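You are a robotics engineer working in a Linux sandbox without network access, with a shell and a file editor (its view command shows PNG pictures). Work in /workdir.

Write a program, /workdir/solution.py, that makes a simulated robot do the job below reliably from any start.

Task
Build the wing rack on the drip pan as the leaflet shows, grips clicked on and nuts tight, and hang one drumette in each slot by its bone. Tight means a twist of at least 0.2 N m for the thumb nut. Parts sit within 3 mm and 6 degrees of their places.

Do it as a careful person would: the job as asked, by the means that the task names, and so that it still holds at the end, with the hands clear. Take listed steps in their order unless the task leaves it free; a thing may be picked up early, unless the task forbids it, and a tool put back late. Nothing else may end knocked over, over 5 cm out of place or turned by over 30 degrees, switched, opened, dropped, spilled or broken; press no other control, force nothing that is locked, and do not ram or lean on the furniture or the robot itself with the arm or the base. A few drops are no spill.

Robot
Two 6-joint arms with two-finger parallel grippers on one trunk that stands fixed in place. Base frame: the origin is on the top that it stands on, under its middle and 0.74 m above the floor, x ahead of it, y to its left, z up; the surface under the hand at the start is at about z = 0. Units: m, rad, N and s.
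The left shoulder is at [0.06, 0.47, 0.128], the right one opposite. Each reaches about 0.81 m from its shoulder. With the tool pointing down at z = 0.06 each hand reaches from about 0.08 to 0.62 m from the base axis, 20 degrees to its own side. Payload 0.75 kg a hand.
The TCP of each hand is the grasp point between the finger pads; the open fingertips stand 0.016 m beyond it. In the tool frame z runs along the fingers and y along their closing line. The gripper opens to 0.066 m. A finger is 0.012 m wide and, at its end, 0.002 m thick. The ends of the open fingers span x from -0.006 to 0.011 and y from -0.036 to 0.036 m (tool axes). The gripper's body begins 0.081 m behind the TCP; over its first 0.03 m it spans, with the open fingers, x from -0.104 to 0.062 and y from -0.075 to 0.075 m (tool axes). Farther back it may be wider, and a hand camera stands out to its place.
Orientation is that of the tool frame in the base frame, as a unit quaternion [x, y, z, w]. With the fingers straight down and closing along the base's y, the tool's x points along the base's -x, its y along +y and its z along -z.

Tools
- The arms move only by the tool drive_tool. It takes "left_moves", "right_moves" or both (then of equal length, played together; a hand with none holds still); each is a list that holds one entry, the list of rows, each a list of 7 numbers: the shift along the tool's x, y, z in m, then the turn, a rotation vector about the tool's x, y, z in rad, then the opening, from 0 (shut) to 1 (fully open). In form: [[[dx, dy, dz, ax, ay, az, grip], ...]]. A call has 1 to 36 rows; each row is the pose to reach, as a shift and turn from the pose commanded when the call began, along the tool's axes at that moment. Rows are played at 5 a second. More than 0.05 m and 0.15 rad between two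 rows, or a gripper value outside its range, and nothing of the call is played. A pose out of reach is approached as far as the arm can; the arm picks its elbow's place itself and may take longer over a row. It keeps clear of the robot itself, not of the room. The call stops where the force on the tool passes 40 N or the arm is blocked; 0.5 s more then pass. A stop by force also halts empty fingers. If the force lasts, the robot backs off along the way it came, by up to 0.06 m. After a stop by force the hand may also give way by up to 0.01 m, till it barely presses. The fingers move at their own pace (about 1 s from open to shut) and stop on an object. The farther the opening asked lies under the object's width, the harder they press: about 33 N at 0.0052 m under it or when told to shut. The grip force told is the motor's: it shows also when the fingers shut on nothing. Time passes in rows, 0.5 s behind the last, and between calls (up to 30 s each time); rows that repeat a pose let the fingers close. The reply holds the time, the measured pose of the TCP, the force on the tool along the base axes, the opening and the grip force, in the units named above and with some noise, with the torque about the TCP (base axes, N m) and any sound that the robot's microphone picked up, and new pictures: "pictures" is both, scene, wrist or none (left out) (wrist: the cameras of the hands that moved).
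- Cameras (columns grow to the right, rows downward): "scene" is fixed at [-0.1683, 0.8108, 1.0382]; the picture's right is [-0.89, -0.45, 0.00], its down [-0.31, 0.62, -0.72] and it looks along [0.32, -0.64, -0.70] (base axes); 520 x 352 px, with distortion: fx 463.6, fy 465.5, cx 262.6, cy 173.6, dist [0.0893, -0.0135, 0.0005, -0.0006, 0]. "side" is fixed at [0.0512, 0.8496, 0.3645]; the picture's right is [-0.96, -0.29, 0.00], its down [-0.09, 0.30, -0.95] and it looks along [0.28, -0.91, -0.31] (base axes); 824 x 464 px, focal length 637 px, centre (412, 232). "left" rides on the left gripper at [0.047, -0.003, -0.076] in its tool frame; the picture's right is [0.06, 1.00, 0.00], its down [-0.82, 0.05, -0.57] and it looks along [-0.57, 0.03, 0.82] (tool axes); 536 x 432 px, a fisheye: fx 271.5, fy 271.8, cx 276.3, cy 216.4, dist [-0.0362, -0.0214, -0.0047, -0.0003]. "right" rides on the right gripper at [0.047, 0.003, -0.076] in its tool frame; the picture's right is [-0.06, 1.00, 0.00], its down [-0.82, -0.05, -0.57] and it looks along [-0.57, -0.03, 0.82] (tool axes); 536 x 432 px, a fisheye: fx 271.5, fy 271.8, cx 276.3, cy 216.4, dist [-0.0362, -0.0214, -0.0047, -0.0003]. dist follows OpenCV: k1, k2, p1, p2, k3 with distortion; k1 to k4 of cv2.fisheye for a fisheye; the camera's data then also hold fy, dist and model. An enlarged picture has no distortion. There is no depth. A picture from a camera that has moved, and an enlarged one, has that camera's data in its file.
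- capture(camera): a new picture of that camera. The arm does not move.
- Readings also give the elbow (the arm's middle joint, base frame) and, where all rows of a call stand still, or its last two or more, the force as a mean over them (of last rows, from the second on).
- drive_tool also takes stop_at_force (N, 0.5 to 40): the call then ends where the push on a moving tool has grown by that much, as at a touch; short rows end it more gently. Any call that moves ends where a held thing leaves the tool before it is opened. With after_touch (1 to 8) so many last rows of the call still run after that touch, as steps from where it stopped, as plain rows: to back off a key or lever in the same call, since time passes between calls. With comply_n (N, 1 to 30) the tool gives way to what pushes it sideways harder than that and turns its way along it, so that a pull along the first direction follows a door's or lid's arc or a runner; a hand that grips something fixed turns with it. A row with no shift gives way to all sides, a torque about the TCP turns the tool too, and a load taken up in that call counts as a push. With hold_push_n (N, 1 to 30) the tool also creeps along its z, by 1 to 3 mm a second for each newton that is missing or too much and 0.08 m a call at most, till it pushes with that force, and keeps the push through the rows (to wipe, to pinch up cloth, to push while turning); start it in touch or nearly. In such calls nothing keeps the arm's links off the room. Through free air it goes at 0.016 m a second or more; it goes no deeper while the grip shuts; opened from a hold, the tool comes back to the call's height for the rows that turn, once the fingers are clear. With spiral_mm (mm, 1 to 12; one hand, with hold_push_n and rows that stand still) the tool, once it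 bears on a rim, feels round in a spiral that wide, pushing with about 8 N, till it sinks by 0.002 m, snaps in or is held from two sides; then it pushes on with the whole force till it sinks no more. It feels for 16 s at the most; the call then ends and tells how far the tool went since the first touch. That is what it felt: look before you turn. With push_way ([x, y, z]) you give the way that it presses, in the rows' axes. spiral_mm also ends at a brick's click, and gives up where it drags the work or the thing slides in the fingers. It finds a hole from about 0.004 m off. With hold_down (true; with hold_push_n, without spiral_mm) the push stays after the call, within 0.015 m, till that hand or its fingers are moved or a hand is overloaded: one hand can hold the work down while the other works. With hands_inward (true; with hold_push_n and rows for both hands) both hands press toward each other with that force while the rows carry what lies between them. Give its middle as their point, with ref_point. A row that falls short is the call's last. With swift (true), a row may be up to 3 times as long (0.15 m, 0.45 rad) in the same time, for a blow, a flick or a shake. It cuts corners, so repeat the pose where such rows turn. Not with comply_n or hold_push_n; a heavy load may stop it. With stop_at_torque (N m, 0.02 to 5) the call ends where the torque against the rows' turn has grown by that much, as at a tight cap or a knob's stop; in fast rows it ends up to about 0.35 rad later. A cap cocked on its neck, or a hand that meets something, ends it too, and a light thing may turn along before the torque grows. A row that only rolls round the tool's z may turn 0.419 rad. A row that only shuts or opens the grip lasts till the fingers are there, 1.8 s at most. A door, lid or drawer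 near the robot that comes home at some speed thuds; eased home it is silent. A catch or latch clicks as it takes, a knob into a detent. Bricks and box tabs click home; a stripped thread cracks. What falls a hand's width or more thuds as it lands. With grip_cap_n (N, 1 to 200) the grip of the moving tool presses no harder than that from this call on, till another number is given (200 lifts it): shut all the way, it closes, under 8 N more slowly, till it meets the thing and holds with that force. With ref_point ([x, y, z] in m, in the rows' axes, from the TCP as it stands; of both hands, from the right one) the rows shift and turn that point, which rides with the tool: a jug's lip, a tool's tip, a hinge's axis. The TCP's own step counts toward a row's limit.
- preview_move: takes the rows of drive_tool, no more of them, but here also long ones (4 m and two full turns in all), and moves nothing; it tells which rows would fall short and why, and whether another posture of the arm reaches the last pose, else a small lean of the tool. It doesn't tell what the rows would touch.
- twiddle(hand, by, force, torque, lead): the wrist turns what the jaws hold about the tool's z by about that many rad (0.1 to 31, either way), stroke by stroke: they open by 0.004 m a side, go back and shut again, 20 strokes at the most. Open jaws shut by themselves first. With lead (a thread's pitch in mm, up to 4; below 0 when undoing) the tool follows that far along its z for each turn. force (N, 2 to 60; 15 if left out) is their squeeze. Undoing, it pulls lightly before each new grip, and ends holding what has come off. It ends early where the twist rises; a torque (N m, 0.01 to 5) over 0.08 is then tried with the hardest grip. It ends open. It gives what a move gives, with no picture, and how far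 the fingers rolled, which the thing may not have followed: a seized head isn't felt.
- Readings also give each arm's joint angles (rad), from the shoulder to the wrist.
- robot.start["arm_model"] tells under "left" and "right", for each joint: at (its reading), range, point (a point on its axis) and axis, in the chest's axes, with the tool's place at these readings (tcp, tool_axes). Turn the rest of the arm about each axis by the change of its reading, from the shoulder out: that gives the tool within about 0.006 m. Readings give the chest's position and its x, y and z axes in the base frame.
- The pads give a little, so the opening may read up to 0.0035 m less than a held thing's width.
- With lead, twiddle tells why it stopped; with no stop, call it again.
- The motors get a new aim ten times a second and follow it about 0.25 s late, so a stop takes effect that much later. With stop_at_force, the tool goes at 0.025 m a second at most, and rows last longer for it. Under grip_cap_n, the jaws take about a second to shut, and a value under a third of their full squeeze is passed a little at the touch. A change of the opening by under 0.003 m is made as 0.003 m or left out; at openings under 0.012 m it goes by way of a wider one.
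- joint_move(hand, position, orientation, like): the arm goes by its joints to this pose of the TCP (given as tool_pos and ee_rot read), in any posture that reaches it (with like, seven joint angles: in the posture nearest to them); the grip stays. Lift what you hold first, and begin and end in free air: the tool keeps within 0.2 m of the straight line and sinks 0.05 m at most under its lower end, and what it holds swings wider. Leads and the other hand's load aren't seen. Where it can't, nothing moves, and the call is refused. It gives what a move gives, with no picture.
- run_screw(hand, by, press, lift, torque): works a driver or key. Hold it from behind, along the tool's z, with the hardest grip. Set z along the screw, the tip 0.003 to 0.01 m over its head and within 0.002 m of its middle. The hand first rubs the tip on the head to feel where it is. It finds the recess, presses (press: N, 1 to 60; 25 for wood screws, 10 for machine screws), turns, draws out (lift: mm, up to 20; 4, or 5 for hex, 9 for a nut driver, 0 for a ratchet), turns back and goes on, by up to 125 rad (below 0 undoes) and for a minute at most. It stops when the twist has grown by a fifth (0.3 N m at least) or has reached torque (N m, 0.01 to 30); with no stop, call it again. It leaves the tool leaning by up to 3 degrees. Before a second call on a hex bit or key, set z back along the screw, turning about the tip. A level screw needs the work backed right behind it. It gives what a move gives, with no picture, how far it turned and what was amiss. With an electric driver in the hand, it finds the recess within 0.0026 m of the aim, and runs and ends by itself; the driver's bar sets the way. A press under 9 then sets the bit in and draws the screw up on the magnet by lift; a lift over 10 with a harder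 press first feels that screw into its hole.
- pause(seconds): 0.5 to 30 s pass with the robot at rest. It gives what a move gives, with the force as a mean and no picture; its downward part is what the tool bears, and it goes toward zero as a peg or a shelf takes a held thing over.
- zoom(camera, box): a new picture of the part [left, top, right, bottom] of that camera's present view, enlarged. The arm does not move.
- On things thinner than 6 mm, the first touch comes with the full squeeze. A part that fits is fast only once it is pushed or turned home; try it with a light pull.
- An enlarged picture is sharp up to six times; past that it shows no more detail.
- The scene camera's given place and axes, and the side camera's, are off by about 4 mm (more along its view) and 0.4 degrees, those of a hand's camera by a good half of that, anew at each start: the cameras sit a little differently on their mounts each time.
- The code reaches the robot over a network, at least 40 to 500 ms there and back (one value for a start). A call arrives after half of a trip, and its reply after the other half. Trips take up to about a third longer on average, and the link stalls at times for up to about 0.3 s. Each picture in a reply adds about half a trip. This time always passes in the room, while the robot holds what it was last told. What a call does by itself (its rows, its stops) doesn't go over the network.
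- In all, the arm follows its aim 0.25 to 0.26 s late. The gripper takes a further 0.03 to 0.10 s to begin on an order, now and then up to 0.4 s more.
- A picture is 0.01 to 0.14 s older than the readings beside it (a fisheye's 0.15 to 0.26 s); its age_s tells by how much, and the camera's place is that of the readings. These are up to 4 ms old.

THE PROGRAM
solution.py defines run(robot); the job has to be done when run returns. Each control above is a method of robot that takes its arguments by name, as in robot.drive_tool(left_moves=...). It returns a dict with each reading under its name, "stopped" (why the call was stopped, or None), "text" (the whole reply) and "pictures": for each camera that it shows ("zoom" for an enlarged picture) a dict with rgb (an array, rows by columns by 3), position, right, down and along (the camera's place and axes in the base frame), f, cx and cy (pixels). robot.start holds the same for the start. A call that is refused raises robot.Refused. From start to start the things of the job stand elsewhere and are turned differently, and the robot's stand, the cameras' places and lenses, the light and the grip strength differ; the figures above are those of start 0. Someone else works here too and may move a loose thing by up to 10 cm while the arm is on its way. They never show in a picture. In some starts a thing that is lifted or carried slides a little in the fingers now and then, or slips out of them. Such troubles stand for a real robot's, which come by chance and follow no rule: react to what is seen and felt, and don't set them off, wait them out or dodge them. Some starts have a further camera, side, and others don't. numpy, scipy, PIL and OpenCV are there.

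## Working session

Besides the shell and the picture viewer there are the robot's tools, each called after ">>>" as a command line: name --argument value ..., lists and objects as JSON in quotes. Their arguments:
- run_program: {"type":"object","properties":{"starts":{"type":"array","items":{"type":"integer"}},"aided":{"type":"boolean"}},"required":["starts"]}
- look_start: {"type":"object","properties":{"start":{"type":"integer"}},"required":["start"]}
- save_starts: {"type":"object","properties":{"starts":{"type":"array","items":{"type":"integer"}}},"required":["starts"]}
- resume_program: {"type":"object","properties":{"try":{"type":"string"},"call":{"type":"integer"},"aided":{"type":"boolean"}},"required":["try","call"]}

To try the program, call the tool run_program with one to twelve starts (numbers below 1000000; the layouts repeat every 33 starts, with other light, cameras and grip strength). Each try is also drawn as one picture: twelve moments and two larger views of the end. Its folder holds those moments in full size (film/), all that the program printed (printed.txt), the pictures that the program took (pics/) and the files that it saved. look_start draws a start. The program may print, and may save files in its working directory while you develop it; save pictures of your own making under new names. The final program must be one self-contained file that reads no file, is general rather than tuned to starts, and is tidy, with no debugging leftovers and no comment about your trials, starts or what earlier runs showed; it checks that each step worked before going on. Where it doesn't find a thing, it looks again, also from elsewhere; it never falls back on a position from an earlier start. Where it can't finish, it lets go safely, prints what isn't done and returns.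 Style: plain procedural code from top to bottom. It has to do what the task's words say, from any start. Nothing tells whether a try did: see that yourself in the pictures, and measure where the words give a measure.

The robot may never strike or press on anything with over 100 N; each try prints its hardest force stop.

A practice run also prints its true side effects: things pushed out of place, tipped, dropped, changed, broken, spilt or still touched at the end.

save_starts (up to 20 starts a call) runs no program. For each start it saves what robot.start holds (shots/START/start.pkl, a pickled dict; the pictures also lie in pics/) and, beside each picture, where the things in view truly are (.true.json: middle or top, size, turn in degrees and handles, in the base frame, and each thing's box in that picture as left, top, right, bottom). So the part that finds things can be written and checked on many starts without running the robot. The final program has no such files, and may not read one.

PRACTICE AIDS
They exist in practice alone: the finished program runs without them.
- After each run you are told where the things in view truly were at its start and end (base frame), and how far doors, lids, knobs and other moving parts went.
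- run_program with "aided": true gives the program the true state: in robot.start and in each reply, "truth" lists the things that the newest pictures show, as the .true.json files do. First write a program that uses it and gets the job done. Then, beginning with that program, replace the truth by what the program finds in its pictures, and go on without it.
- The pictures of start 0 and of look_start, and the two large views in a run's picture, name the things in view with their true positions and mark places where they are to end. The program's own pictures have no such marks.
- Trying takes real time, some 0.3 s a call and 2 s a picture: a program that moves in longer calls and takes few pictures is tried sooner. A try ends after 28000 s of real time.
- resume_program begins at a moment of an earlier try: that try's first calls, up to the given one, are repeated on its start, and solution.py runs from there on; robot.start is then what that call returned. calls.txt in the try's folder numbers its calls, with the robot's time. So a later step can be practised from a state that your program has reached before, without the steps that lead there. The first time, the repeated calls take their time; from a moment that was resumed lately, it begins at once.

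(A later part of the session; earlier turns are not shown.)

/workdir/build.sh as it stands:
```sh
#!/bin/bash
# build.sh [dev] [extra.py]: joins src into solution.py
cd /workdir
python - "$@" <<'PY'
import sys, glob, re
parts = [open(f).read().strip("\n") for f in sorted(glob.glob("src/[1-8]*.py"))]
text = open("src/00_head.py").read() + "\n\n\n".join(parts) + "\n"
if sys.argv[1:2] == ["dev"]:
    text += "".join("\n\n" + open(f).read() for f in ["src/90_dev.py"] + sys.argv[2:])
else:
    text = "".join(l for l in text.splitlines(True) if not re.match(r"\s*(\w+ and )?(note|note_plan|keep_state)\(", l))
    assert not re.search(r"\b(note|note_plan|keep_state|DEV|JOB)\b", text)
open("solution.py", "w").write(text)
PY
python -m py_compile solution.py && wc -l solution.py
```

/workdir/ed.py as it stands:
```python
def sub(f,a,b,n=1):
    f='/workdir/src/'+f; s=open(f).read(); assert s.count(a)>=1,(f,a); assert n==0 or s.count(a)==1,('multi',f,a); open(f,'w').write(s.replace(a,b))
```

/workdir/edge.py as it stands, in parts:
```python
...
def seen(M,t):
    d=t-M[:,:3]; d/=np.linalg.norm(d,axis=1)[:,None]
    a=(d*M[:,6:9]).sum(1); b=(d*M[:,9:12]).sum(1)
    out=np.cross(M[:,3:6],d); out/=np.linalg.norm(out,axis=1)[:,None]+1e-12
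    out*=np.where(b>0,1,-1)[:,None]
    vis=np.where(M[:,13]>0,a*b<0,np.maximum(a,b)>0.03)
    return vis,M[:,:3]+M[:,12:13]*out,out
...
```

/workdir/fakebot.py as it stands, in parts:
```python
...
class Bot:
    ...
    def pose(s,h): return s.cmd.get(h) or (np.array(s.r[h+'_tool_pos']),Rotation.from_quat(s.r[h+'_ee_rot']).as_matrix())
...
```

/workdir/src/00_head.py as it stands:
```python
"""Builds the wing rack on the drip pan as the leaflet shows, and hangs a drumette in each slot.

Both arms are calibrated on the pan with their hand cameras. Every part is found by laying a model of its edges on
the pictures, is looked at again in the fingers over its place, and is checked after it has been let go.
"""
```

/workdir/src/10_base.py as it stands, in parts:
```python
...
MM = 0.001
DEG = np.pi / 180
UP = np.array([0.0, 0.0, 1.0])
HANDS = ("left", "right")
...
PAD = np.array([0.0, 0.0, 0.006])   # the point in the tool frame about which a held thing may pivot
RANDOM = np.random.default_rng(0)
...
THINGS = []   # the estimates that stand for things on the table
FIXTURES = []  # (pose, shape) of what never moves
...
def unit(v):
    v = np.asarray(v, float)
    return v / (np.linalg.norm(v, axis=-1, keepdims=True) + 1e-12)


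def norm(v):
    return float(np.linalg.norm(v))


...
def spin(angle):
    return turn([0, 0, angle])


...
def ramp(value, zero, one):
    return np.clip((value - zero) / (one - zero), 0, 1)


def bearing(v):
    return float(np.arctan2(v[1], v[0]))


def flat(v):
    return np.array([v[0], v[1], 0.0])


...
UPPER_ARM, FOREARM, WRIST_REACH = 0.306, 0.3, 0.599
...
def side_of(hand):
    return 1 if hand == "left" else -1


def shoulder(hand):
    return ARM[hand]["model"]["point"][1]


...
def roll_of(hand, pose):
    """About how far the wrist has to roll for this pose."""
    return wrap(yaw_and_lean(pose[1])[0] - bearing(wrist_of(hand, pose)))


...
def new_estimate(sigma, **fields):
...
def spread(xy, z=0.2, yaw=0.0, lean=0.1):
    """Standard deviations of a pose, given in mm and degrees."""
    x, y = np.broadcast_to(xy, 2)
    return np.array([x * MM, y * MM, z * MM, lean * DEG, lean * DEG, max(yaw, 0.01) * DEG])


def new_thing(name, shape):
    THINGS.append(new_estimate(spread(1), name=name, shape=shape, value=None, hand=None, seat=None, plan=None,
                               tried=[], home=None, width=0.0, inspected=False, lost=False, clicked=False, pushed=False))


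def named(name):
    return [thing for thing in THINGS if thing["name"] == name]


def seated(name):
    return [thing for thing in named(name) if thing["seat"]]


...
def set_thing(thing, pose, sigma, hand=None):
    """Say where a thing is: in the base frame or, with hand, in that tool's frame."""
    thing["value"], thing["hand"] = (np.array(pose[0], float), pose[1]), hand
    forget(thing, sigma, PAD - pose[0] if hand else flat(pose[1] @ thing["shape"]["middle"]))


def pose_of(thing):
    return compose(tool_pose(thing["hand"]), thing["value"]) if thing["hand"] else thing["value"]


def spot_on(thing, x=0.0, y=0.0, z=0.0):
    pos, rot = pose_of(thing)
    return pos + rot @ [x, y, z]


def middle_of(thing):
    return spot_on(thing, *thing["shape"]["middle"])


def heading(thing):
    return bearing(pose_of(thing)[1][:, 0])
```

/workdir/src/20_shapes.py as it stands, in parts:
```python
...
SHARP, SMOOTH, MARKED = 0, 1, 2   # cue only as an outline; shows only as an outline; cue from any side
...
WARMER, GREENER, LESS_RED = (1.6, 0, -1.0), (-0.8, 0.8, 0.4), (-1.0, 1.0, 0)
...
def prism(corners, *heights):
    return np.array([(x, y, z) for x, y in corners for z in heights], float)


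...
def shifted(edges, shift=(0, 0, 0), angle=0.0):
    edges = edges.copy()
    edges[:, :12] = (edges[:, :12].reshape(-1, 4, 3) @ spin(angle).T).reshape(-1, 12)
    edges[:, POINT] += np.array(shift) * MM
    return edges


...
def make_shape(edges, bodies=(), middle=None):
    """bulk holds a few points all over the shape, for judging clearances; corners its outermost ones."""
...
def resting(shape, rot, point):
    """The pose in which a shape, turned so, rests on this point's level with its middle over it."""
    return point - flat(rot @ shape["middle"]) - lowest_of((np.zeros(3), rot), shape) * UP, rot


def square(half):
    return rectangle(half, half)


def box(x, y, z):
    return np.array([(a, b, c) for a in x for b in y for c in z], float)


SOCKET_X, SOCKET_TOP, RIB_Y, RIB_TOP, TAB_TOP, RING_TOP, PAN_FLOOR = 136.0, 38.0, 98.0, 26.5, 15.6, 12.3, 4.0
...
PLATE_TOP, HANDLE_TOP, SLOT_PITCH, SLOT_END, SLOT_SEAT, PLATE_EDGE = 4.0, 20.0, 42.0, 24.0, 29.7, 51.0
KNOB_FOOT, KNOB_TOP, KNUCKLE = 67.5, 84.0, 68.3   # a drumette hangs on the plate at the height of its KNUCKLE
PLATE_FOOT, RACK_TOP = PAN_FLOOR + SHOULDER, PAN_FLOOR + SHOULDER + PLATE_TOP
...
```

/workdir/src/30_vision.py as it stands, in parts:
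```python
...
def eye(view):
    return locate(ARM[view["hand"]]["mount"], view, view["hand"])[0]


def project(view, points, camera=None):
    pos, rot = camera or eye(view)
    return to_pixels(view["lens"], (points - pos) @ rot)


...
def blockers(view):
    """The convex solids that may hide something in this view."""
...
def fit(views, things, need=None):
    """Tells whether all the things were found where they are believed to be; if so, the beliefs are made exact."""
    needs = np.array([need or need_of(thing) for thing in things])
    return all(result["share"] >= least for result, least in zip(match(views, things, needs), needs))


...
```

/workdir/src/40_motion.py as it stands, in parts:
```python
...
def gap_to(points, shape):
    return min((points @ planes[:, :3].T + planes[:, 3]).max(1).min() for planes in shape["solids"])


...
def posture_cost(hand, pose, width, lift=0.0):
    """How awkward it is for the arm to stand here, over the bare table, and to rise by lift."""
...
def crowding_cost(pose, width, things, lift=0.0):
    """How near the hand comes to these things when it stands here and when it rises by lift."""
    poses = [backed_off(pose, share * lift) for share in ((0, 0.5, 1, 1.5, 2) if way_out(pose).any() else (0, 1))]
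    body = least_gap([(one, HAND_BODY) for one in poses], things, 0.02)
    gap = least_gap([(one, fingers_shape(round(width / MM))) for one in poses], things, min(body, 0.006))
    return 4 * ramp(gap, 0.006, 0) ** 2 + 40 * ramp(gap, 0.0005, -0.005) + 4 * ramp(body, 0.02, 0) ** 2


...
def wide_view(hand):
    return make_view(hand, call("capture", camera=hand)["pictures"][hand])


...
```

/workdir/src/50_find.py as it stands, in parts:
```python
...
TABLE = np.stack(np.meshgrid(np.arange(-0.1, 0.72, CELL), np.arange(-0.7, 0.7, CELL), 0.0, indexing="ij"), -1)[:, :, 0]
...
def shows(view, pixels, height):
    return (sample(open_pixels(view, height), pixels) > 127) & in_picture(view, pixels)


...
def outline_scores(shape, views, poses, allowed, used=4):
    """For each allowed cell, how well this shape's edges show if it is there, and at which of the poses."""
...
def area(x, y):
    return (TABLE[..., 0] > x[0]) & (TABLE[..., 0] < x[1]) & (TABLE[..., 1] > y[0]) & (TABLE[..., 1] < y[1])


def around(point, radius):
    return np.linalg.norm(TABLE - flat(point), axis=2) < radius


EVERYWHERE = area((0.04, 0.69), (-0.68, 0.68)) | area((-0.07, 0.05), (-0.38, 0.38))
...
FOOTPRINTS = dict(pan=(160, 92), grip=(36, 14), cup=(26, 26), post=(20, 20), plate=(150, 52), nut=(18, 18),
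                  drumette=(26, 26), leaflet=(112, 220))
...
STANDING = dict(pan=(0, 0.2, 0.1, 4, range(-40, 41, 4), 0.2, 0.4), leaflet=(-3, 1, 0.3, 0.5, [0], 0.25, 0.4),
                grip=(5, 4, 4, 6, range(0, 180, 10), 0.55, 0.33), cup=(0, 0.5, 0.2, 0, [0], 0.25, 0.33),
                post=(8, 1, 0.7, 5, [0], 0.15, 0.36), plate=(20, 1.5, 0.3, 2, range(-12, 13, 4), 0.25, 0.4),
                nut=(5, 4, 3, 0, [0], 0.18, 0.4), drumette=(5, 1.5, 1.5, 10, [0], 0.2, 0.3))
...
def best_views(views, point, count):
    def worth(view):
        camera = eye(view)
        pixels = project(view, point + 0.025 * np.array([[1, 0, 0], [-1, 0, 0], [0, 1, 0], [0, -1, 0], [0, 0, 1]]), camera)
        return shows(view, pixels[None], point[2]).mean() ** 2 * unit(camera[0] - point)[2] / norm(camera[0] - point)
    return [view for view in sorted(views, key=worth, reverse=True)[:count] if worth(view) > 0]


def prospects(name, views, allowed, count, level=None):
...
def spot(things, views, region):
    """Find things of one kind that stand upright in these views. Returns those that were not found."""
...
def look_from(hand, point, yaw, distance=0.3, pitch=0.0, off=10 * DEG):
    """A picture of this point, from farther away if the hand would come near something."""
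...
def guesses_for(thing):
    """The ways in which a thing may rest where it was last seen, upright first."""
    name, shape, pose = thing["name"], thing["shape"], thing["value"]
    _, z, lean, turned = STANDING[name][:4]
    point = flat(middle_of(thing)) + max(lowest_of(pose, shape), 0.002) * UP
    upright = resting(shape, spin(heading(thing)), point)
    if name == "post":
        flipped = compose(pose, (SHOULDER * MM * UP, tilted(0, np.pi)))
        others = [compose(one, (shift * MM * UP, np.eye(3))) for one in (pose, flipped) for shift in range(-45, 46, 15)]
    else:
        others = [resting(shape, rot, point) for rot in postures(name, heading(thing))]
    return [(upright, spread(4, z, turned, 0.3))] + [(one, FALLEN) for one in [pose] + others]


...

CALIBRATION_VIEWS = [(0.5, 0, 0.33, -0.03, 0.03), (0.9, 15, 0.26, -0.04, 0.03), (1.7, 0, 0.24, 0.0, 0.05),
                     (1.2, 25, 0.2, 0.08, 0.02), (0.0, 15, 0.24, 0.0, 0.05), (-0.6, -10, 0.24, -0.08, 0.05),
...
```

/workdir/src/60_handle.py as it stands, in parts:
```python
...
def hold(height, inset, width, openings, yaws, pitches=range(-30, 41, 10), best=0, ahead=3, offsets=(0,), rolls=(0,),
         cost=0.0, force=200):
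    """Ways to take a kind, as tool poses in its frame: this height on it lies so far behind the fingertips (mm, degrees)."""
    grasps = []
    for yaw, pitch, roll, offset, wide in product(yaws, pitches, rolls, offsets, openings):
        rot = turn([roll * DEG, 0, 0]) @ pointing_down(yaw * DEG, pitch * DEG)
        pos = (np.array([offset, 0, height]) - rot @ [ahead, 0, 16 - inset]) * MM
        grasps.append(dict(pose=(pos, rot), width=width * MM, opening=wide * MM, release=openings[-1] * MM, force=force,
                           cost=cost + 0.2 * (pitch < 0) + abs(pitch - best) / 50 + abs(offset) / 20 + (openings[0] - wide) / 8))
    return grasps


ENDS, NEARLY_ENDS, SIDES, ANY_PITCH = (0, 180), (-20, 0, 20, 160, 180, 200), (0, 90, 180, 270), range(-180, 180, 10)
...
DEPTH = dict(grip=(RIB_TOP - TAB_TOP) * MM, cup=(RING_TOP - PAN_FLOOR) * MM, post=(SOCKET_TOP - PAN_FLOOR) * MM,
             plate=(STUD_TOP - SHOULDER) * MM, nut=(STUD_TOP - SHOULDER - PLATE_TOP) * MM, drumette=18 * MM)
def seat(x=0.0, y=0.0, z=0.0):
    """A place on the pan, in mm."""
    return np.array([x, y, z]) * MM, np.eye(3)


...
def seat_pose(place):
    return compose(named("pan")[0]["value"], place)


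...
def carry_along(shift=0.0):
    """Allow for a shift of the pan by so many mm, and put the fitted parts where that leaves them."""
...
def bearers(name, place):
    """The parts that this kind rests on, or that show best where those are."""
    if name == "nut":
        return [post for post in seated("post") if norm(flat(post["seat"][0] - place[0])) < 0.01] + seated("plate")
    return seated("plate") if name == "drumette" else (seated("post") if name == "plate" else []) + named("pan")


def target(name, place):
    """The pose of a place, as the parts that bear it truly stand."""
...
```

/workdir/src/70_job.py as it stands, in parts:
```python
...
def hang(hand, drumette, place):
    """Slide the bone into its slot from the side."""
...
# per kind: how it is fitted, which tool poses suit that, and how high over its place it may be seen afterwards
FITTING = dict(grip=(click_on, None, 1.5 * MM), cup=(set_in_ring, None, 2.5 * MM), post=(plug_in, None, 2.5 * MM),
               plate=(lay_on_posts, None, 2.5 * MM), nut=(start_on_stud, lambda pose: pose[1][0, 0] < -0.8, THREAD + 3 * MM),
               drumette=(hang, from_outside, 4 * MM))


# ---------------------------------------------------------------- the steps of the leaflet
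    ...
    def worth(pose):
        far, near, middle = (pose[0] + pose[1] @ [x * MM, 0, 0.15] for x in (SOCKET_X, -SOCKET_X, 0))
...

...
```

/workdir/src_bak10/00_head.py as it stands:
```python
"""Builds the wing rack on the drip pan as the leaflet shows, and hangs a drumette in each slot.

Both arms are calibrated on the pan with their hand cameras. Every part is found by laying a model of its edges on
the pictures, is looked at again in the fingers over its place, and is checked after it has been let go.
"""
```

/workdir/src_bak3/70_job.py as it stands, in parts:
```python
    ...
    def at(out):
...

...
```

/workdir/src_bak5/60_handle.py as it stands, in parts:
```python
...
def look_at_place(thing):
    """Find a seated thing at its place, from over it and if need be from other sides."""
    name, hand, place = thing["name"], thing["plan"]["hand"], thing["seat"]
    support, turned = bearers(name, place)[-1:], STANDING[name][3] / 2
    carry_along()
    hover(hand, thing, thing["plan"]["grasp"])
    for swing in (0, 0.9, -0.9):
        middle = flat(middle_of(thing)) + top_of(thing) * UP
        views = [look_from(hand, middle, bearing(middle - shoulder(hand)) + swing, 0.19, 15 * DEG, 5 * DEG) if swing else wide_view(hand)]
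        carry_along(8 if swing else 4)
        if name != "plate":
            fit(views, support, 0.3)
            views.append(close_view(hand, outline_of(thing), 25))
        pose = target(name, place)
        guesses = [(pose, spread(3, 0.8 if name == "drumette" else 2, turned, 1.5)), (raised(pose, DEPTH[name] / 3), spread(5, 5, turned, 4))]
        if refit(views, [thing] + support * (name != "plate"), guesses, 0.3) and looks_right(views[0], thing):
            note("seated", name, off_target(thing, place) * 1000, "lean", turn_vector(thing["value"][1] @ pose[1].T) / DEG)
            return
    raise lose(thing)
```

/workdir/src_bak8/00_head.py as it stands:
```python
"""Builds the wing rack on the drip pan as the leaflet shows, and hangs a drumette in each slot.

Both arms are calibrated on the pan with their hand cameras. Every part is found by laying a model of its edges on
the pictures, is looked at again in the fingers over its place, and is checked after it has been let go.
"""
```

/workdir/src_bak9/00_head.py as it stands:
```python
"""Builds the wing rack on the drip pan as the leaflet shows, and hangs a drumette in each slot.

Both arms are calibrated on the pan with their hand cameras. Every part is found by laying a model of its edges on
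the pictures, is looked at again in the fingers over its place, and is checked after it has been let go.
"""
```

```bash
cd /workdir && grep -n -v -E '^\s*(\w+ and )?(note|note_plan|keep_state)\(' src/[0-8]*.py | awk -F: '{s=$0; sub(/^[^:]*:[^:]*:/,"",s); if (length(s)>120) print $1":"$2": "s}'
```

```text
src/10_base.py:215:     slope = np.arcsin(wrist[2] / span) - np.arccos(min((FOREARM ** 2 + span ** 2 - UPPER_ARM ** 2) / (2 * FOREARM * span), 1))
src/10_base.py:304:                                tried=[], home=None, width=0.0, inspected=False, lost=False, clicked=False, pushed=False))
src/20_shapes.py:46:     return [(sx * (x - corner) + corner * np.cos(a + k * np.pi / 2), sy * (y - corner) + corner * np.sin(a + k * np.pi / 2))
src/20_shapes.py:124:     tab = loop([(36, 88), (36, 108), (-36, 108), (-36, 88)], TAB_TOP, 4, closed=False, cue=WARMER, radius=0.5, kind=SMOOTH)
src/20_shapes.py:131:     bodies = [prism(square(12.45), 0, SOCKET_TOP - 3) + (SOCKET_X, 0, 0), box((-35, 35), (84, 107), (12, TAB_TOP - 0.5))]
src/20_shapes.py:193:     meat = oval([(10, 9.5, 0), (15.1, 13.7, 4.2), (17.2, 16, 10), (18.1, 16.8, 20), (16.1, 14.4, 31.5), (11.7, 11, 40.6), (6, 5.6, 48)], 20)
src/20_shapes.py:194:     knob = oval([(4.5, 4.5, KNOB_FOOT), (8.2, 8.3, 69.3), (9, 8.4, 71.3), (10, 8.2, 75), (9.4, 7.7, 80), (6.7, 5.5, 83.2), (2.5, 2, KNOB_TOP)], 24)
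src/20_shapes.py:207:     return make_shape([shifted(face, (0, 0, 3))], [stand, box((200, 300), (-800, 800), (0, 700)), box((-700, 300), (-790, -690), (0, 700))])
src/20_shapes.py:228:               board=plain_shape(box((-234, 66), (-54, 54), (-8, 0)), *(prism(square(13), 0, 20) + (x, 0, 0) for x in (-44, 44))),
src/20_shapes.py:229:               rest=plain_shape(box((-150, 150), (-54, 54), (-20, -12)), *(box((x, x + 12), (-44, 44), (-12, -1)) for x in (-90, 78))),
src/30_vision.py:60:     placed = [(thing, locate(thing, view, thing["hand"])[0], thing["shape"]) for thing in THINGS if thing["value"] is not None]
src/30_vision.py:231:     results = [dict(share=share, count=count, pose=thing["value"]) for thing, share, count in zip(things, shares, counts)]
src/30_vision.py:270:     best = max(tried, key=lambda one: (one["share"] > (need or need_of(thing)), one["evidence"]), default=dict(guess=guesses[0]))
src/40_motion.py:221:     return (3 * ramp(spare, 0.035, 0) ** 2 + (roll_of(hand, pose) / np.pi) ** 2 + (np.arccos(min(-pose[1][2, 2], 1)) / 0.65) ** 2
src/50_find.py:16:         solids = [solid for solid in blockers(view) if solid[0] is None or solid[0]["name"] == "leaflet" or solid[0]["seat"]]
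src/50_find.py:46:     nut=lambda light, red, blue: (0.65 * ramp(light, -0.6, -1.1) + 0.35 * ramp(light, -1.4, -2)) * ramp(red - blue, 0.45, 0.25),
src/50_find.py:116:                     total, count = total + (seen * (across - along) / (across + along + 0.03)).sum(1), count + seen.sum(1)
src/50_find.py:169:                 free &= (np.abs((TABLE - middle) @ spin(heading(one)))[..., :2] > np.array(FOOTPRINTS[one["name"]]) * MM).any(2)
src/50_find.py:176:         pixels = project(view, point + 0.025 * np.array([[1, 0, 0], [-1, 0, 0], [0, 1, 0], [0, -1, 0], [0, 0, 1]]), camera)
src/50_find.py:192:         scores, best = outline_scores(shape, views, [resting(shape, rot, base) for rot, in patterns], allowed, 4 if upright else 1)
src/50_find.py:228:     return cores[:, 2].min() > -MM and all(gap_to((cores - pos) @ rot, shape) > -MM for (pos, rot), shape in others + FIXTURES)
src/50_find.py:251:     points = np.array([spot_on(thing, x * length, y * width, height) for x in (-0.7, -0.35, 0.35, 0.7) for y in (-0.5, 0, 0.5)])
src/50_find.py:275:     """Bring a free hand's camera to see a thing well, from another side than in the earlier views. Tells which, if any."""
src/50_find.py:339:         centre = pan["value"][0] if pan["value"] else [0.33, 0, 0] + flat(RANDOM.uniform(-0.04, 0.04, 2)) * len(views[:1])
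src/50_find.py:342:         if pan["value"] is not None and fit(views[-1:], [pan], 0.3) or not spot([pan], views[-1:], area((0.1, 0.6), (-0.3, 0.3))):
src/50_find.py:352: SURVEY_VIEWS = [(0.47, 0.24, 0, 15), (0.33, 0.25, 0, 0), (0.18, 0.22, 0, 0), (0.03, 0.2, 0, 0), (0.3, 0.38, -90, 0), (0.42, 0.42, 0, 0)]
src/50_find.py:367:     for name, region in (("leaflet", area((x + 0.14, x + 0.34), (y - 0.12, y + 0.12))), ("grip", EVERYWHERE), ("drumette", EVERYWHERE),
src/50_find.py:368:                          ("plate", area((0.15, 0.5), (y + 0.12, y + 0.32))), ("post", area((0.15, 0.62), (y - 0.33, y - 0.1))),
src/50_find.py:385:         points = np.array([flat(one["value"][0]) for one in named("drumette") if one["value"] and one["value"][0][1] * side > 0])
src/60_handle.py:5:     """Ways to take a kind, as tool poses in its frame: this height on it lies so far behind the fingertips (mm, degrees)."""
src/60_handle.py:11:                            cost=cost + 0.2 * (pitch < 0) + abs(pitch - best) / 50 + abs(offset) / 20 + (openings[0] - wide) / 8))
src/60_handle.py:30:                     post=[grasp for height in (90, 72, 45, 20) for grasp in hold(height, 4, 16, (34, 25), SIDES, ANY_PITCH)],
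src/60_handle.py:32:                     nut=hold(10.7, 6, 26.2, (42, 35), ALL_ROUND, ANY_PITCH) + hold(12.7, 3, 26.2, (42, 35), ALL_ROUND, cost=1)
src/60_handle.py:52:             known[key] = crowding_cost(pose, width, things[hand], lift) if crowding else posture_cost(hand, pose, width, lift)
src/60_handle.py:58:             tried = sum(plan["hand"] == hand and norm(plan["grasp"]["pose"][1] - grasp["pose"][1]) < 0.4 for plan in thing["tried"])
src/60_handle.py:63:                     options.append(dict(cost=cost + extra + cost_of(hand, last, grasp["release"]), thing=thing, hand=hand,
src/60_handle.py:96:     """The (pose, cost) in which a fallen thing may be laid down: best with its top toward an arm, to be stood up next."""
src/60_handle.py:132:     shifts = [slide * MM * down for slide in range(7, 44 if thing["name"] == "post" else 15, 7)] + [(7 * MM, 0, 0), (-7 * MM, 0, 0)]
src/60_handle.py:133:     poses = [(pos, rot)] + [(pos + shift, rot) for shift in shifts] + [(PAD + pivot @ (pos - PAD), pivot @ rot) for pivot in pivots]
src/60_handle.py:200:     """Open a little and draw the hand clear. A thing that has entered its place counts as seated, till it is looked at."""
src/60_handle.py:214:     """Set the held thing down at the easiest of these (pose, cost) or on any free spot; upright, if that can be done."""
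src/60_handle.py:320:         if not fit(views[-2:], [pan] + seated("plate"), 0.33) and (len(views) < 3 or spot([pan], views, around(pose[0], 0.15))):
src/60_handle.py:333:         views += [close_view(hand, np.vstack([outline_of(post, low=0.07), spot_on(post, z=0.185)]), 25) for post in seated("post")]
src/60_handle.py:360:         patch = seat_pose(place)[0] + DEPTH[name] * UP + 0.02 * np.array([[1, 1, 0], [1, -1, 0], [-1, 1, 0], [-1, -1, 0]])
src/60_handle.py:436:     support, turned, off = bearers(name, place)[-1:], STANDING[name][3] / 2, flat(thing["value"][0] - target(name, place)[0])
src/60_handle.py:441:         views = [look_from(hand, middle, bearing(middle - shoulder(hand)) + swing, 0.19, 15 * DEG, 5 * DEG) if swing else wide_view(hand)]
src/60_handle.py:448:                    (raised(pose, DEPTH[name] / 3), spread(5, 5, turned, 4)), ((pose[0] + off, pose[1]), spread(5, 2, turned, 4))]
src/70_job.py:86:     """Slide the bone to the end of its slot and lower the knuckle as far as the fingers allow. Tells whether it is in."""
src/70_job.py:118:                plate=(lay_on_posts, None, 2.5 * MM), nut=(start_on_stud, lambda pose: pose[1][0, 0] < -0.8, THREAD + 3 * MM),
src/70_job.py:234:     things = [(pose_of(one), one["shape"]) for one in THINGS if one["value"] is not None and one is not pan and not one["seat"]] + FIXTURES
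src/70_job.py:247:         way = [(pos + share * (goal[0] - pos), spin(yaw + share * (bearing(goal[1][:, 0]) - yaw))) for share in (1, 0.75, 0.5, 0.25)]
src/70_job.py:278:     drumettes = [(f"{hand} drumette {k + 1}", seat((2.5 - k) * SLOT_PITCH, side_of(hand) * SLOT_SEAT, RACK_TOP - KNUCKLE))
src/80_main.py:59:     print("Not done: " + ", ".join(label for label, *_ in pending) if pending else "The rack is built and all twelve drumettes hang.")
```

```bash
cd /workdir && cat ed.py && cat > /tmp/p.py <<'E'
from ed import sub
sub('10_base.py', '''    slope = np.arcsin(wrist[2] / span) - np.arccos(min((FOREARM ** 2 + span ** 2 - UPPER_ARM ** 2) / (2 * FOREARM * span), 1))
''', '''    crook = np.arccos(min((FOREARM ** 2 + span ** 2 - UPPER_ARM ** 2) / (2 * FOREARM * span), 1))
    slope = np.arcsin(wrist[2] / span) - crook
''')
sub('10_base.py', '''    THINGS.append(new_estimate(spread(1), name=name, shape=shape, value=None, hand=None, seat=None, plan=None,
                               tried=[], home=None, width=0.0, inspected=False, lost=False, clicked=False, pushed=False))
''', '''    THINGS.append(new_estimate(spread(1), name=name, shape=shape, value=None, hand=None, seat=None, plan=None, tried=[],
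                               home=None, width=0.0, inspected=False, lost=False, clicked=False, pushed=False))
''')
sub('20_shapes.py', '''    return [(sx * (x - corner) + corner * np.cos(a + k * np.pi / 2), sy * (y - corner) + corner * np.sin(a + k * np.pi / 2))
''', '''    return [(sx * (x - corner) + corner * np.cos(a + k * np.pi / 2),
             sy * (y - corner) + corner * np.sin(a + k * np.pi / 2))
''')
sub('20_shapes.py', '''TAB_TOP, 4, closed=False, cue=WARMER, radius=0.5, kind=SMOOTH)''', '''TAB_TOP, 4, closed=False,
               cue=WARMER, radius=0.5, kind=SMOOTH)''')
sub('20_shapes.py', '''(SOCKET_X, 0, 0), box((-35, 35), (84, 107), (12, TAB_TOP - 0.5))]''', '''(SOCKET_X, 0, 0),
              box((-35, 35), (84, 107), (12, TAB_TOP - 0.5))]''')
sub('20_shapes.py', '''(16.1, 14.4, 31.5), (11.7, 11, 40.6), (6, 5.6, 48)], 20)''', '''(16.1, 14.4, 31.5),
                 (11.7, 11, 40.6), (6, 5.6, 48)], 20)''')
sub('20_shapes.py', '''(9.4, 7.7, 80), (6.7, 5.5, 83.2), (2.5, 2, KNOB_TOP)], 24)''', '''(9.4, 7.7, 80),
                 (6.7, 5.5, 83.2), (2.5, 2, KNOB_TOP)], 24)''')
sub('20_shapes.py', '''    return make_shape([shifted(face, (0, 0, 3))], [stand, box((200, 300), (-800, 800), (0, 700)), box((-700, 300), (-790, -690), (0, 700))])
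''', '''    walls = box((200, 300), (-800, 800), (0, 700)), box((-700, 300), (-790, -690), (0, 700))
    return make_shape([shifted(face, (0, 0, 3))], [stand, *walls])
''')
sub('20_shapes.py', '''(-8, 0)), *(prism(square(13), 0, 20)''', '''(-8, 0)),
                                *(prism(square(13), 0, 20)''')
sub('20_shapes.py', '''(-20, -12)), *(box((x, x + 12)''', '''(-20, -12)),
                               *(box((x, x + 12)''')
sub('30_vision.py', '''thing["shape"]) for thing in THINGS if thing["value"] is not None]
    for hand in HANDS:''', '''thing["shape"])
              for thing in THINGS if thing["value"] is not None]
    for hand in HANDS:''')
sub('30_vision.py', '''pose=thing["value"]) for thing, share, count in zip(things, shares, counts)]''', '''pose=thing["value"])
               for thing, share, count in zip(things, shares, counts)]''')
sub('30_vision.py', '''one["evidence"]), default=dict(guess=guesses[0]))''', '''one["evidence"]),
               default=dict(guess=guesses[0]))''')
sub('40_motion.py', '''    return (3 * ramp(spare, 0.035, 0) ** 2 + (roll_of(hand, pose) / np.pi) ** 2 + (np.arccos(min(-pose[1][2, 2], 1)) / 0.65) ** 2
''', '''    lean = np.arccos(min(-pose[1][2, 2], 1))
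    return (3 * ramp(spare, 0.035, 0) ** 2 + (roll_of(hand, pose) / np.pi) ** 2 + (lean / 0.65) ** 2
''')
sub('50_find.py', '''[solid for solid in blockers(view) if solid[0] is None or''', '''[solid for solid in blockers(view)
                  if solid[0] is None or''')
sub('50_find.py', '''(0.65 * ramp(light, -0.6, -1.1) + 0.35 * ramp(light, -1.4, -2)) * ramp(red - blue, 0.45, 0.25),''', '''((0.65 * ramp(light, -0.6, -1.1) + 0.35 * ramp(light, -1.4, -2))
                                  * ramp(red - blue, 0.45, 0.25)),''')
sub('50_find.py', '''                    total, count = total + (seen * (across - along) / (across + along + 0.03)).sum(1), count + seen.sum(1)
''', '''                    total = total + (seen * (across - along) / (across + along + 0.03)).sum(1)
                    count = count + seen.sum(1)
''')
sub('50_find.py', '''                free &= (np.abs((TABLE - middle) @ spin(heading(one)))[..., :2] > np.array(FOOTPRINTS[one["name"]]) * MM).any(2)
''', '''                away = np.abs((TABLE - middle) @ spin(heading(one)))[..., :2]
                free &= (away > np.array(FOOTPRINTS[one["name"]]) * MM).any(2)
''')
sub('50_find.py', '''    def worth(view):
        camera = eye(view)
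        pixels = project(view, point + 0.025 * np.array([[1, 0, 0], [-1, 0, 0], [0, 1, 0], [0, -1, 0], [0, 0, 1]]), camera)
        return shows(view, pixels[None], point[2]).mean() ** 2 * unit(camera[0] - point)[2] / norm(camera[0] - point)
    return''', '''    def worth(view):
        camera = eye(view)
        shown = shows(view, project(view, patch, camera)[None], point[2]).mean()
        return shown ** 2 * unit(camera[0] - point)[2] / norm(camera[0] - point)

    patch = point + 0.025 * np.array([[1, 0, 0], [-1, 0, 0], [0, 1, 0], [0, -1, 0], [0, 0, 1]])
    return''')
sub('50_find.py', '''        scores, best = outline_scores(shape, views, [resting(shape, rot, base) for rot, in patterns], allowed, 4 if upright else 1)
''', '''        poses = [resting(shape, rot, base) for rot, in patterns]
        scores, best = outline_scores(shape, views, poses, allowed, 4 if upright else 1)
''')
sub('50_find.py', '''    return cores[:, 2].min() > -MM and all(gap_to((cores - pos) @ rot, shape) > -MM for (pos, rot), shape in others + FIXTURES)
''', '''    gaps = [gap_to((cores - pos) @ rot, shape) for (pos, rot), shape in others + FIXTURES]
    return min(cores[:, 2].min(), *gaps) > -MM
''')
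sub('50_find.py', '''height) for x in (-0.7, -0.35, 0.35, 0.7) for y in (-0.5, 0, 0.5)])''', '''height)
                       for x in (-0.7, -0.35, 0.35, 0.7) for y in (-0.5, 0, 0.5)])''')
sub('50_find.py', '''Bring a free hand's camera to see a thing well, from another side than in the earlier views. Tells which, if any.''', '''Bring a free hand to see a thing well, from another side than in the earlier views. Tells which, if any.''')
sub('50_find.py', '''        centre = pan["value"][0] if pan["value"] else [0.33, 0, 0] + flat(RANDOM.uniform(-0.04, 0.04, 2)) * len(views[:1])
''', '''        centre = pan["value"][0] if pan["value"] else AHEAD + flat(RANDOM.uniform(-0.04, 0.04, 2)) * bool(views)
''')
sub('50_find.py', '''        if pan["value"] is not None and fit(views[-1:], [pan], 0.3) or not spot([pan], views[-1:], area((0.1, 0.6), (-0.3, 0.3))):
''', '''        in_place = pan["value"] is not None and fit(views[-1:], [pan], 0.3)
        if in_place or not spot([pan], views[-1:], area((0.1, 0.6), (-0.3, 0.3))):
''')
sub('50_find.py', '''CALIBRATION_VIEWS = [''', '''AHEAD = np.array([0.33, 0.0, 0.0])   # where to look first
CALIBRATION_VIEWS = [''')
sub('50_find.py', '''(0.03, 0.2, 0, 0), (0.3, 0.38, -90, 0), (0.42, 0.42, 0, 0)]''', '''(0.03, 0.2, 0, 0),
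                (0.3, 0.38, -90, 0), (0.42, 0.42, 0, 0)]''')
sub('50_find.py', '''    for name, region in (("leaflet", area((x + 0.14, x + 0.34), (y - 0.12, y + 0.12))), ("grip", EVERYWHERE), ("drumette", EVERYWHERE),
                         ("plate", area((0.15, 0.5), (y + 0.12, y + 0.32))), ("post", area((0.15, 0.62), (y - 0.33, y - 0.1))),
                         ("nut", EVERYWHERE), ("cup", EVERYWHERE)):
''', '''    regions = dict(leaflet=area((x + 0.14, x + 0.34), (y - 0.12, y + 0.12)), grip=EVERYWHERE, drumette=EVERYWHERE,
                   plate=area((0.15, 0.5), (y + 0.12, y + 0.32)), post=area((0.15, 0.62), (y - 0.33, y - 0.1)),
                   nut=EVERYWHERE, cup=EVERYWHERE)
    for name, region in regions.items():
''')
sub('50_find.py', '''        points = np.array([flat(one["value"][0]) for one in named("drumette") if one["value"] and one["value"][0][1] * side > 0])
''', '''        points = np.array([flat(one["value"][0]) for one in named("drumette")
                           if one["value"] and one["value"][0][1] * side > 0])
''')
sub('50_find.py', '''    _, z, lean, turned = STANDING[name][:4]
    point = flat(middle_of(thing))''', '''    _, z, _, turned = STANDING[name][:4]
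    point = flat(middle_of(thing))''')
sub('60_handle.py', '''"""Ways to take a kind, as tool poses in its frame: this height on it lies so far behind the fingertips (mm, degrees)."""''', '''"""Ways to take a kind, as tool poses in its frame: this height on it lies inset from the tips (mm, degrees)."""''')
sub('60_handle.py', '''        grasps.append(dict(pose=(pos, rot), width=width * MM, opening=wide * MM, release=openings[-1] * MM, force=force,
                           cost=cost + 0.2 * (pitch < 0) + abs(pitch - best) / 50 + abs(offset) / 20 + (openings[0] - wide) / 8))
''', '''        total = cost + 0.2 * (pitch < 0) + abs(pitch - best) / 50 + abs(offset) / 20 + (openings[0] - wide) / 8
        grasps.append(dict(pose=(pos, rot), width=width * MM, opening=wide * MM, release=openings[-1] * MM,
                           force=force, cost=total))
''')
sub('60_handle.py', '''for height in (90, 72, 45, 20) for grasp in hold''', '''for height in (90, 72, 45, 20)
                          for grasp in hold''')
sub('60_handle.py', '''ALL_ROUND, ANY_PITCH) + hold(12.7, 3, 26.2''', '''ALL_ROUND, ANY_PITCH)
                    + hold(12.7, 3, 26.2''')
sub('60_handle.py', '''            known[key] = crowding_cost(pose, width, things[hand], lift) if crowding else posture_cost(hand, pose, width, lift)
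''', '''            known[key] = (crowding_cost(pose, width, things[hand], lift) if crowding
                          else posture_cost(hand, pose, width, lift))
''')
sub('60_handle.py', '''grasp["pose"][1]) < 0.4 for plan in thing["tried"])''', '''grasp["pose"][1]) < 0.4
                        for plan in thing["tried"])''')
sub('60_handle.py', '''grasp["release"]), thing=thing, hand=hand,
                                        grasp=grasp, goal=goal, goals=goals, place=None, first=first, last=last))''', '''grasp["release"]), thing=thing,
                                        hand=hand, grasp=grasp, goal=goal, goals=goals, place=None, first=first,
                                        last=last))''')
sub('60_handle.py', '''The (pose, cost) in which a fallen thing may be laid down: best with its top toward an arm, to be stood up next.''', '''The (pose, cost) in which a fallen thing may be laid down: best with its top toward an arm, to stand it up.''')
sub('60_handle.py', '''    shifts = [slide * MM * down for slide in range(7, 44 if thing["name"] == "post" else 15, 7)] + [(7 * MM, 0, 0), (-7 * MM, 0, 0)]
    poses = [(pos, rot)] + [(pos + shift, rot) for shift in shifts] + [(PAD + pivot @ (pos - PAD), pivot @ rot) for pivot in pivots]
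''', '''    slides = [slide * MM * down for slide in range(7, 44 if thing["name"] == "post" else 15, 7)]
    poses = [(pos, rot)] + [(pos + shift, rot) for shift in slides + [(7 * MM, 0, 0), (-7 * MM, 0, 0)]]
    poses += [(PAD + pivot @ (pos - PAD), pivot @ rot) for pivot in pivots]
''')
sub('60_handle.py', '''Open a little and draw the hand clear. A thing that has entered its place counts as seated, till it is looked at.''', '''Open a little and draw the hand clear. A thing that has entered its place counts as seated till it is seen.''')
sub('60_handle.py', '''Set the held thing down at the easiest of these (pose, cost) or on any free spot; upright, if that can be done.''', '''Set the held thing down at the easiest of these (pose, cost) or on any free spot; upright, if it can be.''')
sub('60_handle.py', '''        if not fit(views[-2:], [pan] + seated("plate"), 0.33) and (len(views) < 3 or spot([pan], views, around(pose[0], 0.15))):
            set_thing(pan, pose, spread(10))
        else:
            return carry_along()
''', '''        near_by = fit(views[-2:], [pan] + seated("plate"), 0.33)
        if near_by or len(views) > 2 and not spot([pan], views, around(pose[0], 0.15)):
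            return carry_along()
        set_thing(pan, pose, spread(10))
''')
sub('60_handle.py', '''spot_on(post, z=0.185)]), 25) for post in seated("post")]''', '''spot_on(post, z=0.185)]), 25)
                  for post in seated("post")]''')
sub('60_handle.py', '''        patch = seat_pose(place)[0] + DEPTH[name] * UP + 0.02 * np.array([[1, 1, 0], [1, -1, 0], [-1, 1, 0], [-1, -1, 0]])
''', '''        patch = seat_pose(place)[0] + prism(square(0.02), DEPTH[name])
''')
sub('60_handle.py', '''    support, turned, off = bearers(name, place)[-1:], STANDING[name][3] / 2, flat(thing["value"][0] - target(name, place)[0])
''', '''    support, turned = bearers(name, place)[-1:], STANDING[name][3] / 2
    off = flat(thing["value"][0] - target(name, place)[0])
''')
sub('60_handle.py', '''        views = [look_from(hand, middle, bearing(middle - shoulder(hand)) + swing, 0.19, 15 * DEG, 5 * DEG) if swing else wide_view(hand)]
''', '''        yaw = bearing(middle - shoulder(hand)) + swing
        views = [look_from(hand, middle, yaw, 0.19, 15 * DEG, 5 * DEG) if swing else wide_view(hand)]
''')
sub('60_handle.py', '''spread(5, 5, turned, 4)), ((pose[0] + off''', '''spread(5, 5, turned, 4)),
                   ((pose[0] + off''')
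sub('70_job.py', '''Slide the bone to the end of its slot and lower the knuckle as far as the fingers allow. Tells whether it is in.''', '''Slide the bone to its slot's end and lower the knuckle as far as the fingers allow. Tells whether it is in.''')
sub('70_job.py', '''FITTING = dict(grip=(click_on, None, 1.5 * MM), cup=(set_in_ring, None, 2.5 * MM), post=(plug_in, None, 2.5 * MM),
               plate=(lay_on_posts, None, 2.5 * MM), nut=''', '''FITTING = dict(grip=(click_on, None, 1.5 * MM),
               cup=(set_in_ring, None, 2.5 * MM),
               post=(plug_in, None, 2.5 * MM),
               plate=(lay_on_posts, None, 2.5 * MM),
               nut=''')
sub('70_job.py', '''    things = [(pose_of(one), one["shape"]) for one in THINGS if one["value"] is not None and one is not pan and not one["seat"]] + FIXTURES
''', '''    things = [(pose_of(one), one["shape"]) for one in THINGS
              if one["value"] is not None and one is not pan and not one["seat"]] + FIXTURES
''')
sub('70_job.py', '''- yaw))) for share in (1, 0.75, 0.5, 0.25)]''', '''- yaw)))
               for share in (1, 0.75, 0.5, 0.25)]''')
sub('70_job.py', '''    drumettes = [(f"{hand} drumette {k + 1}", seat((2.5 - k) * SLOT_PITCH, side_of(hand) * SLOT_SEAT, RACK_TOP - KNUCKLE))
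''', '''    drumettes = [(f"{hand} drumette {k + 1}",
                  seat((2.5 - k) * SLOT_PITCH, side_of(hand) * SLOT_SEAT, RACK_TOP - KNUCKLE))
''')
sub('80_main.py', '''    print("Not done: " + ", ".join(label for label, *_ in pending) if pending else "The rack is built and all twelve drumettes hang.")
''', '''    if pending:
        print("Not done:", ", ".join(label for label, *_ in pending))
    else:
        print("The rack is built and all twelve drumettes hang.")
''')
E
PYTHONPATH=. python /tmp/p.py && ./build.sh && awk 'length>120{print FNR": "length": "$0}' solution.py; grep -n "def find_pan" -A16 solution.py
```

```text
def sub(f,a,b,n=1):
    f='/workdir/src/'+f; s=open(f).read(); assert s.count(a)>=1,(f,a); assert n==0 or s.count(a)==1,('multi',f,a); open(f,'w').write(s.replace(a,b))
2474 solution.py
1985:def find_pan():
1986-    """Find the pan anew, and with it all that is fitted to it."""
1987-    pan, views = named("pan")[0], []
1988-    pose, pan["lost"] = (flat(pan["value"][0]), spin(heading(pan))), False
1989-    for view in views_round(pose[0]):
1990-        views.append(view)
1991-        set_thing(pan, pose, spread(1))
1992-        carry_along(10)
1993-        near_by = fit(views[-2:], [pan] + seated("plate"), 0.33)
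1994-        if near_by or len(views) > 2 and not spot([pan], views, around(pose[0], 0.15)):
1995-            return carry_along()
1996-        set_thing(pan, pose, spread(10))
1997-    raise Trouble("the pan is not to be seen")
1998-
1999-
2000-def side_views(hand):
2001-    """Both ends of the rack, seen from beside it."""
```

```bash
cd /workdir && ./build.sh dev && df -h /workdir | tail -1 && du -sh runs
```

```text
2628 solution.py
/dev/vda        252G   26G   56G  31% /
24G	runs
```

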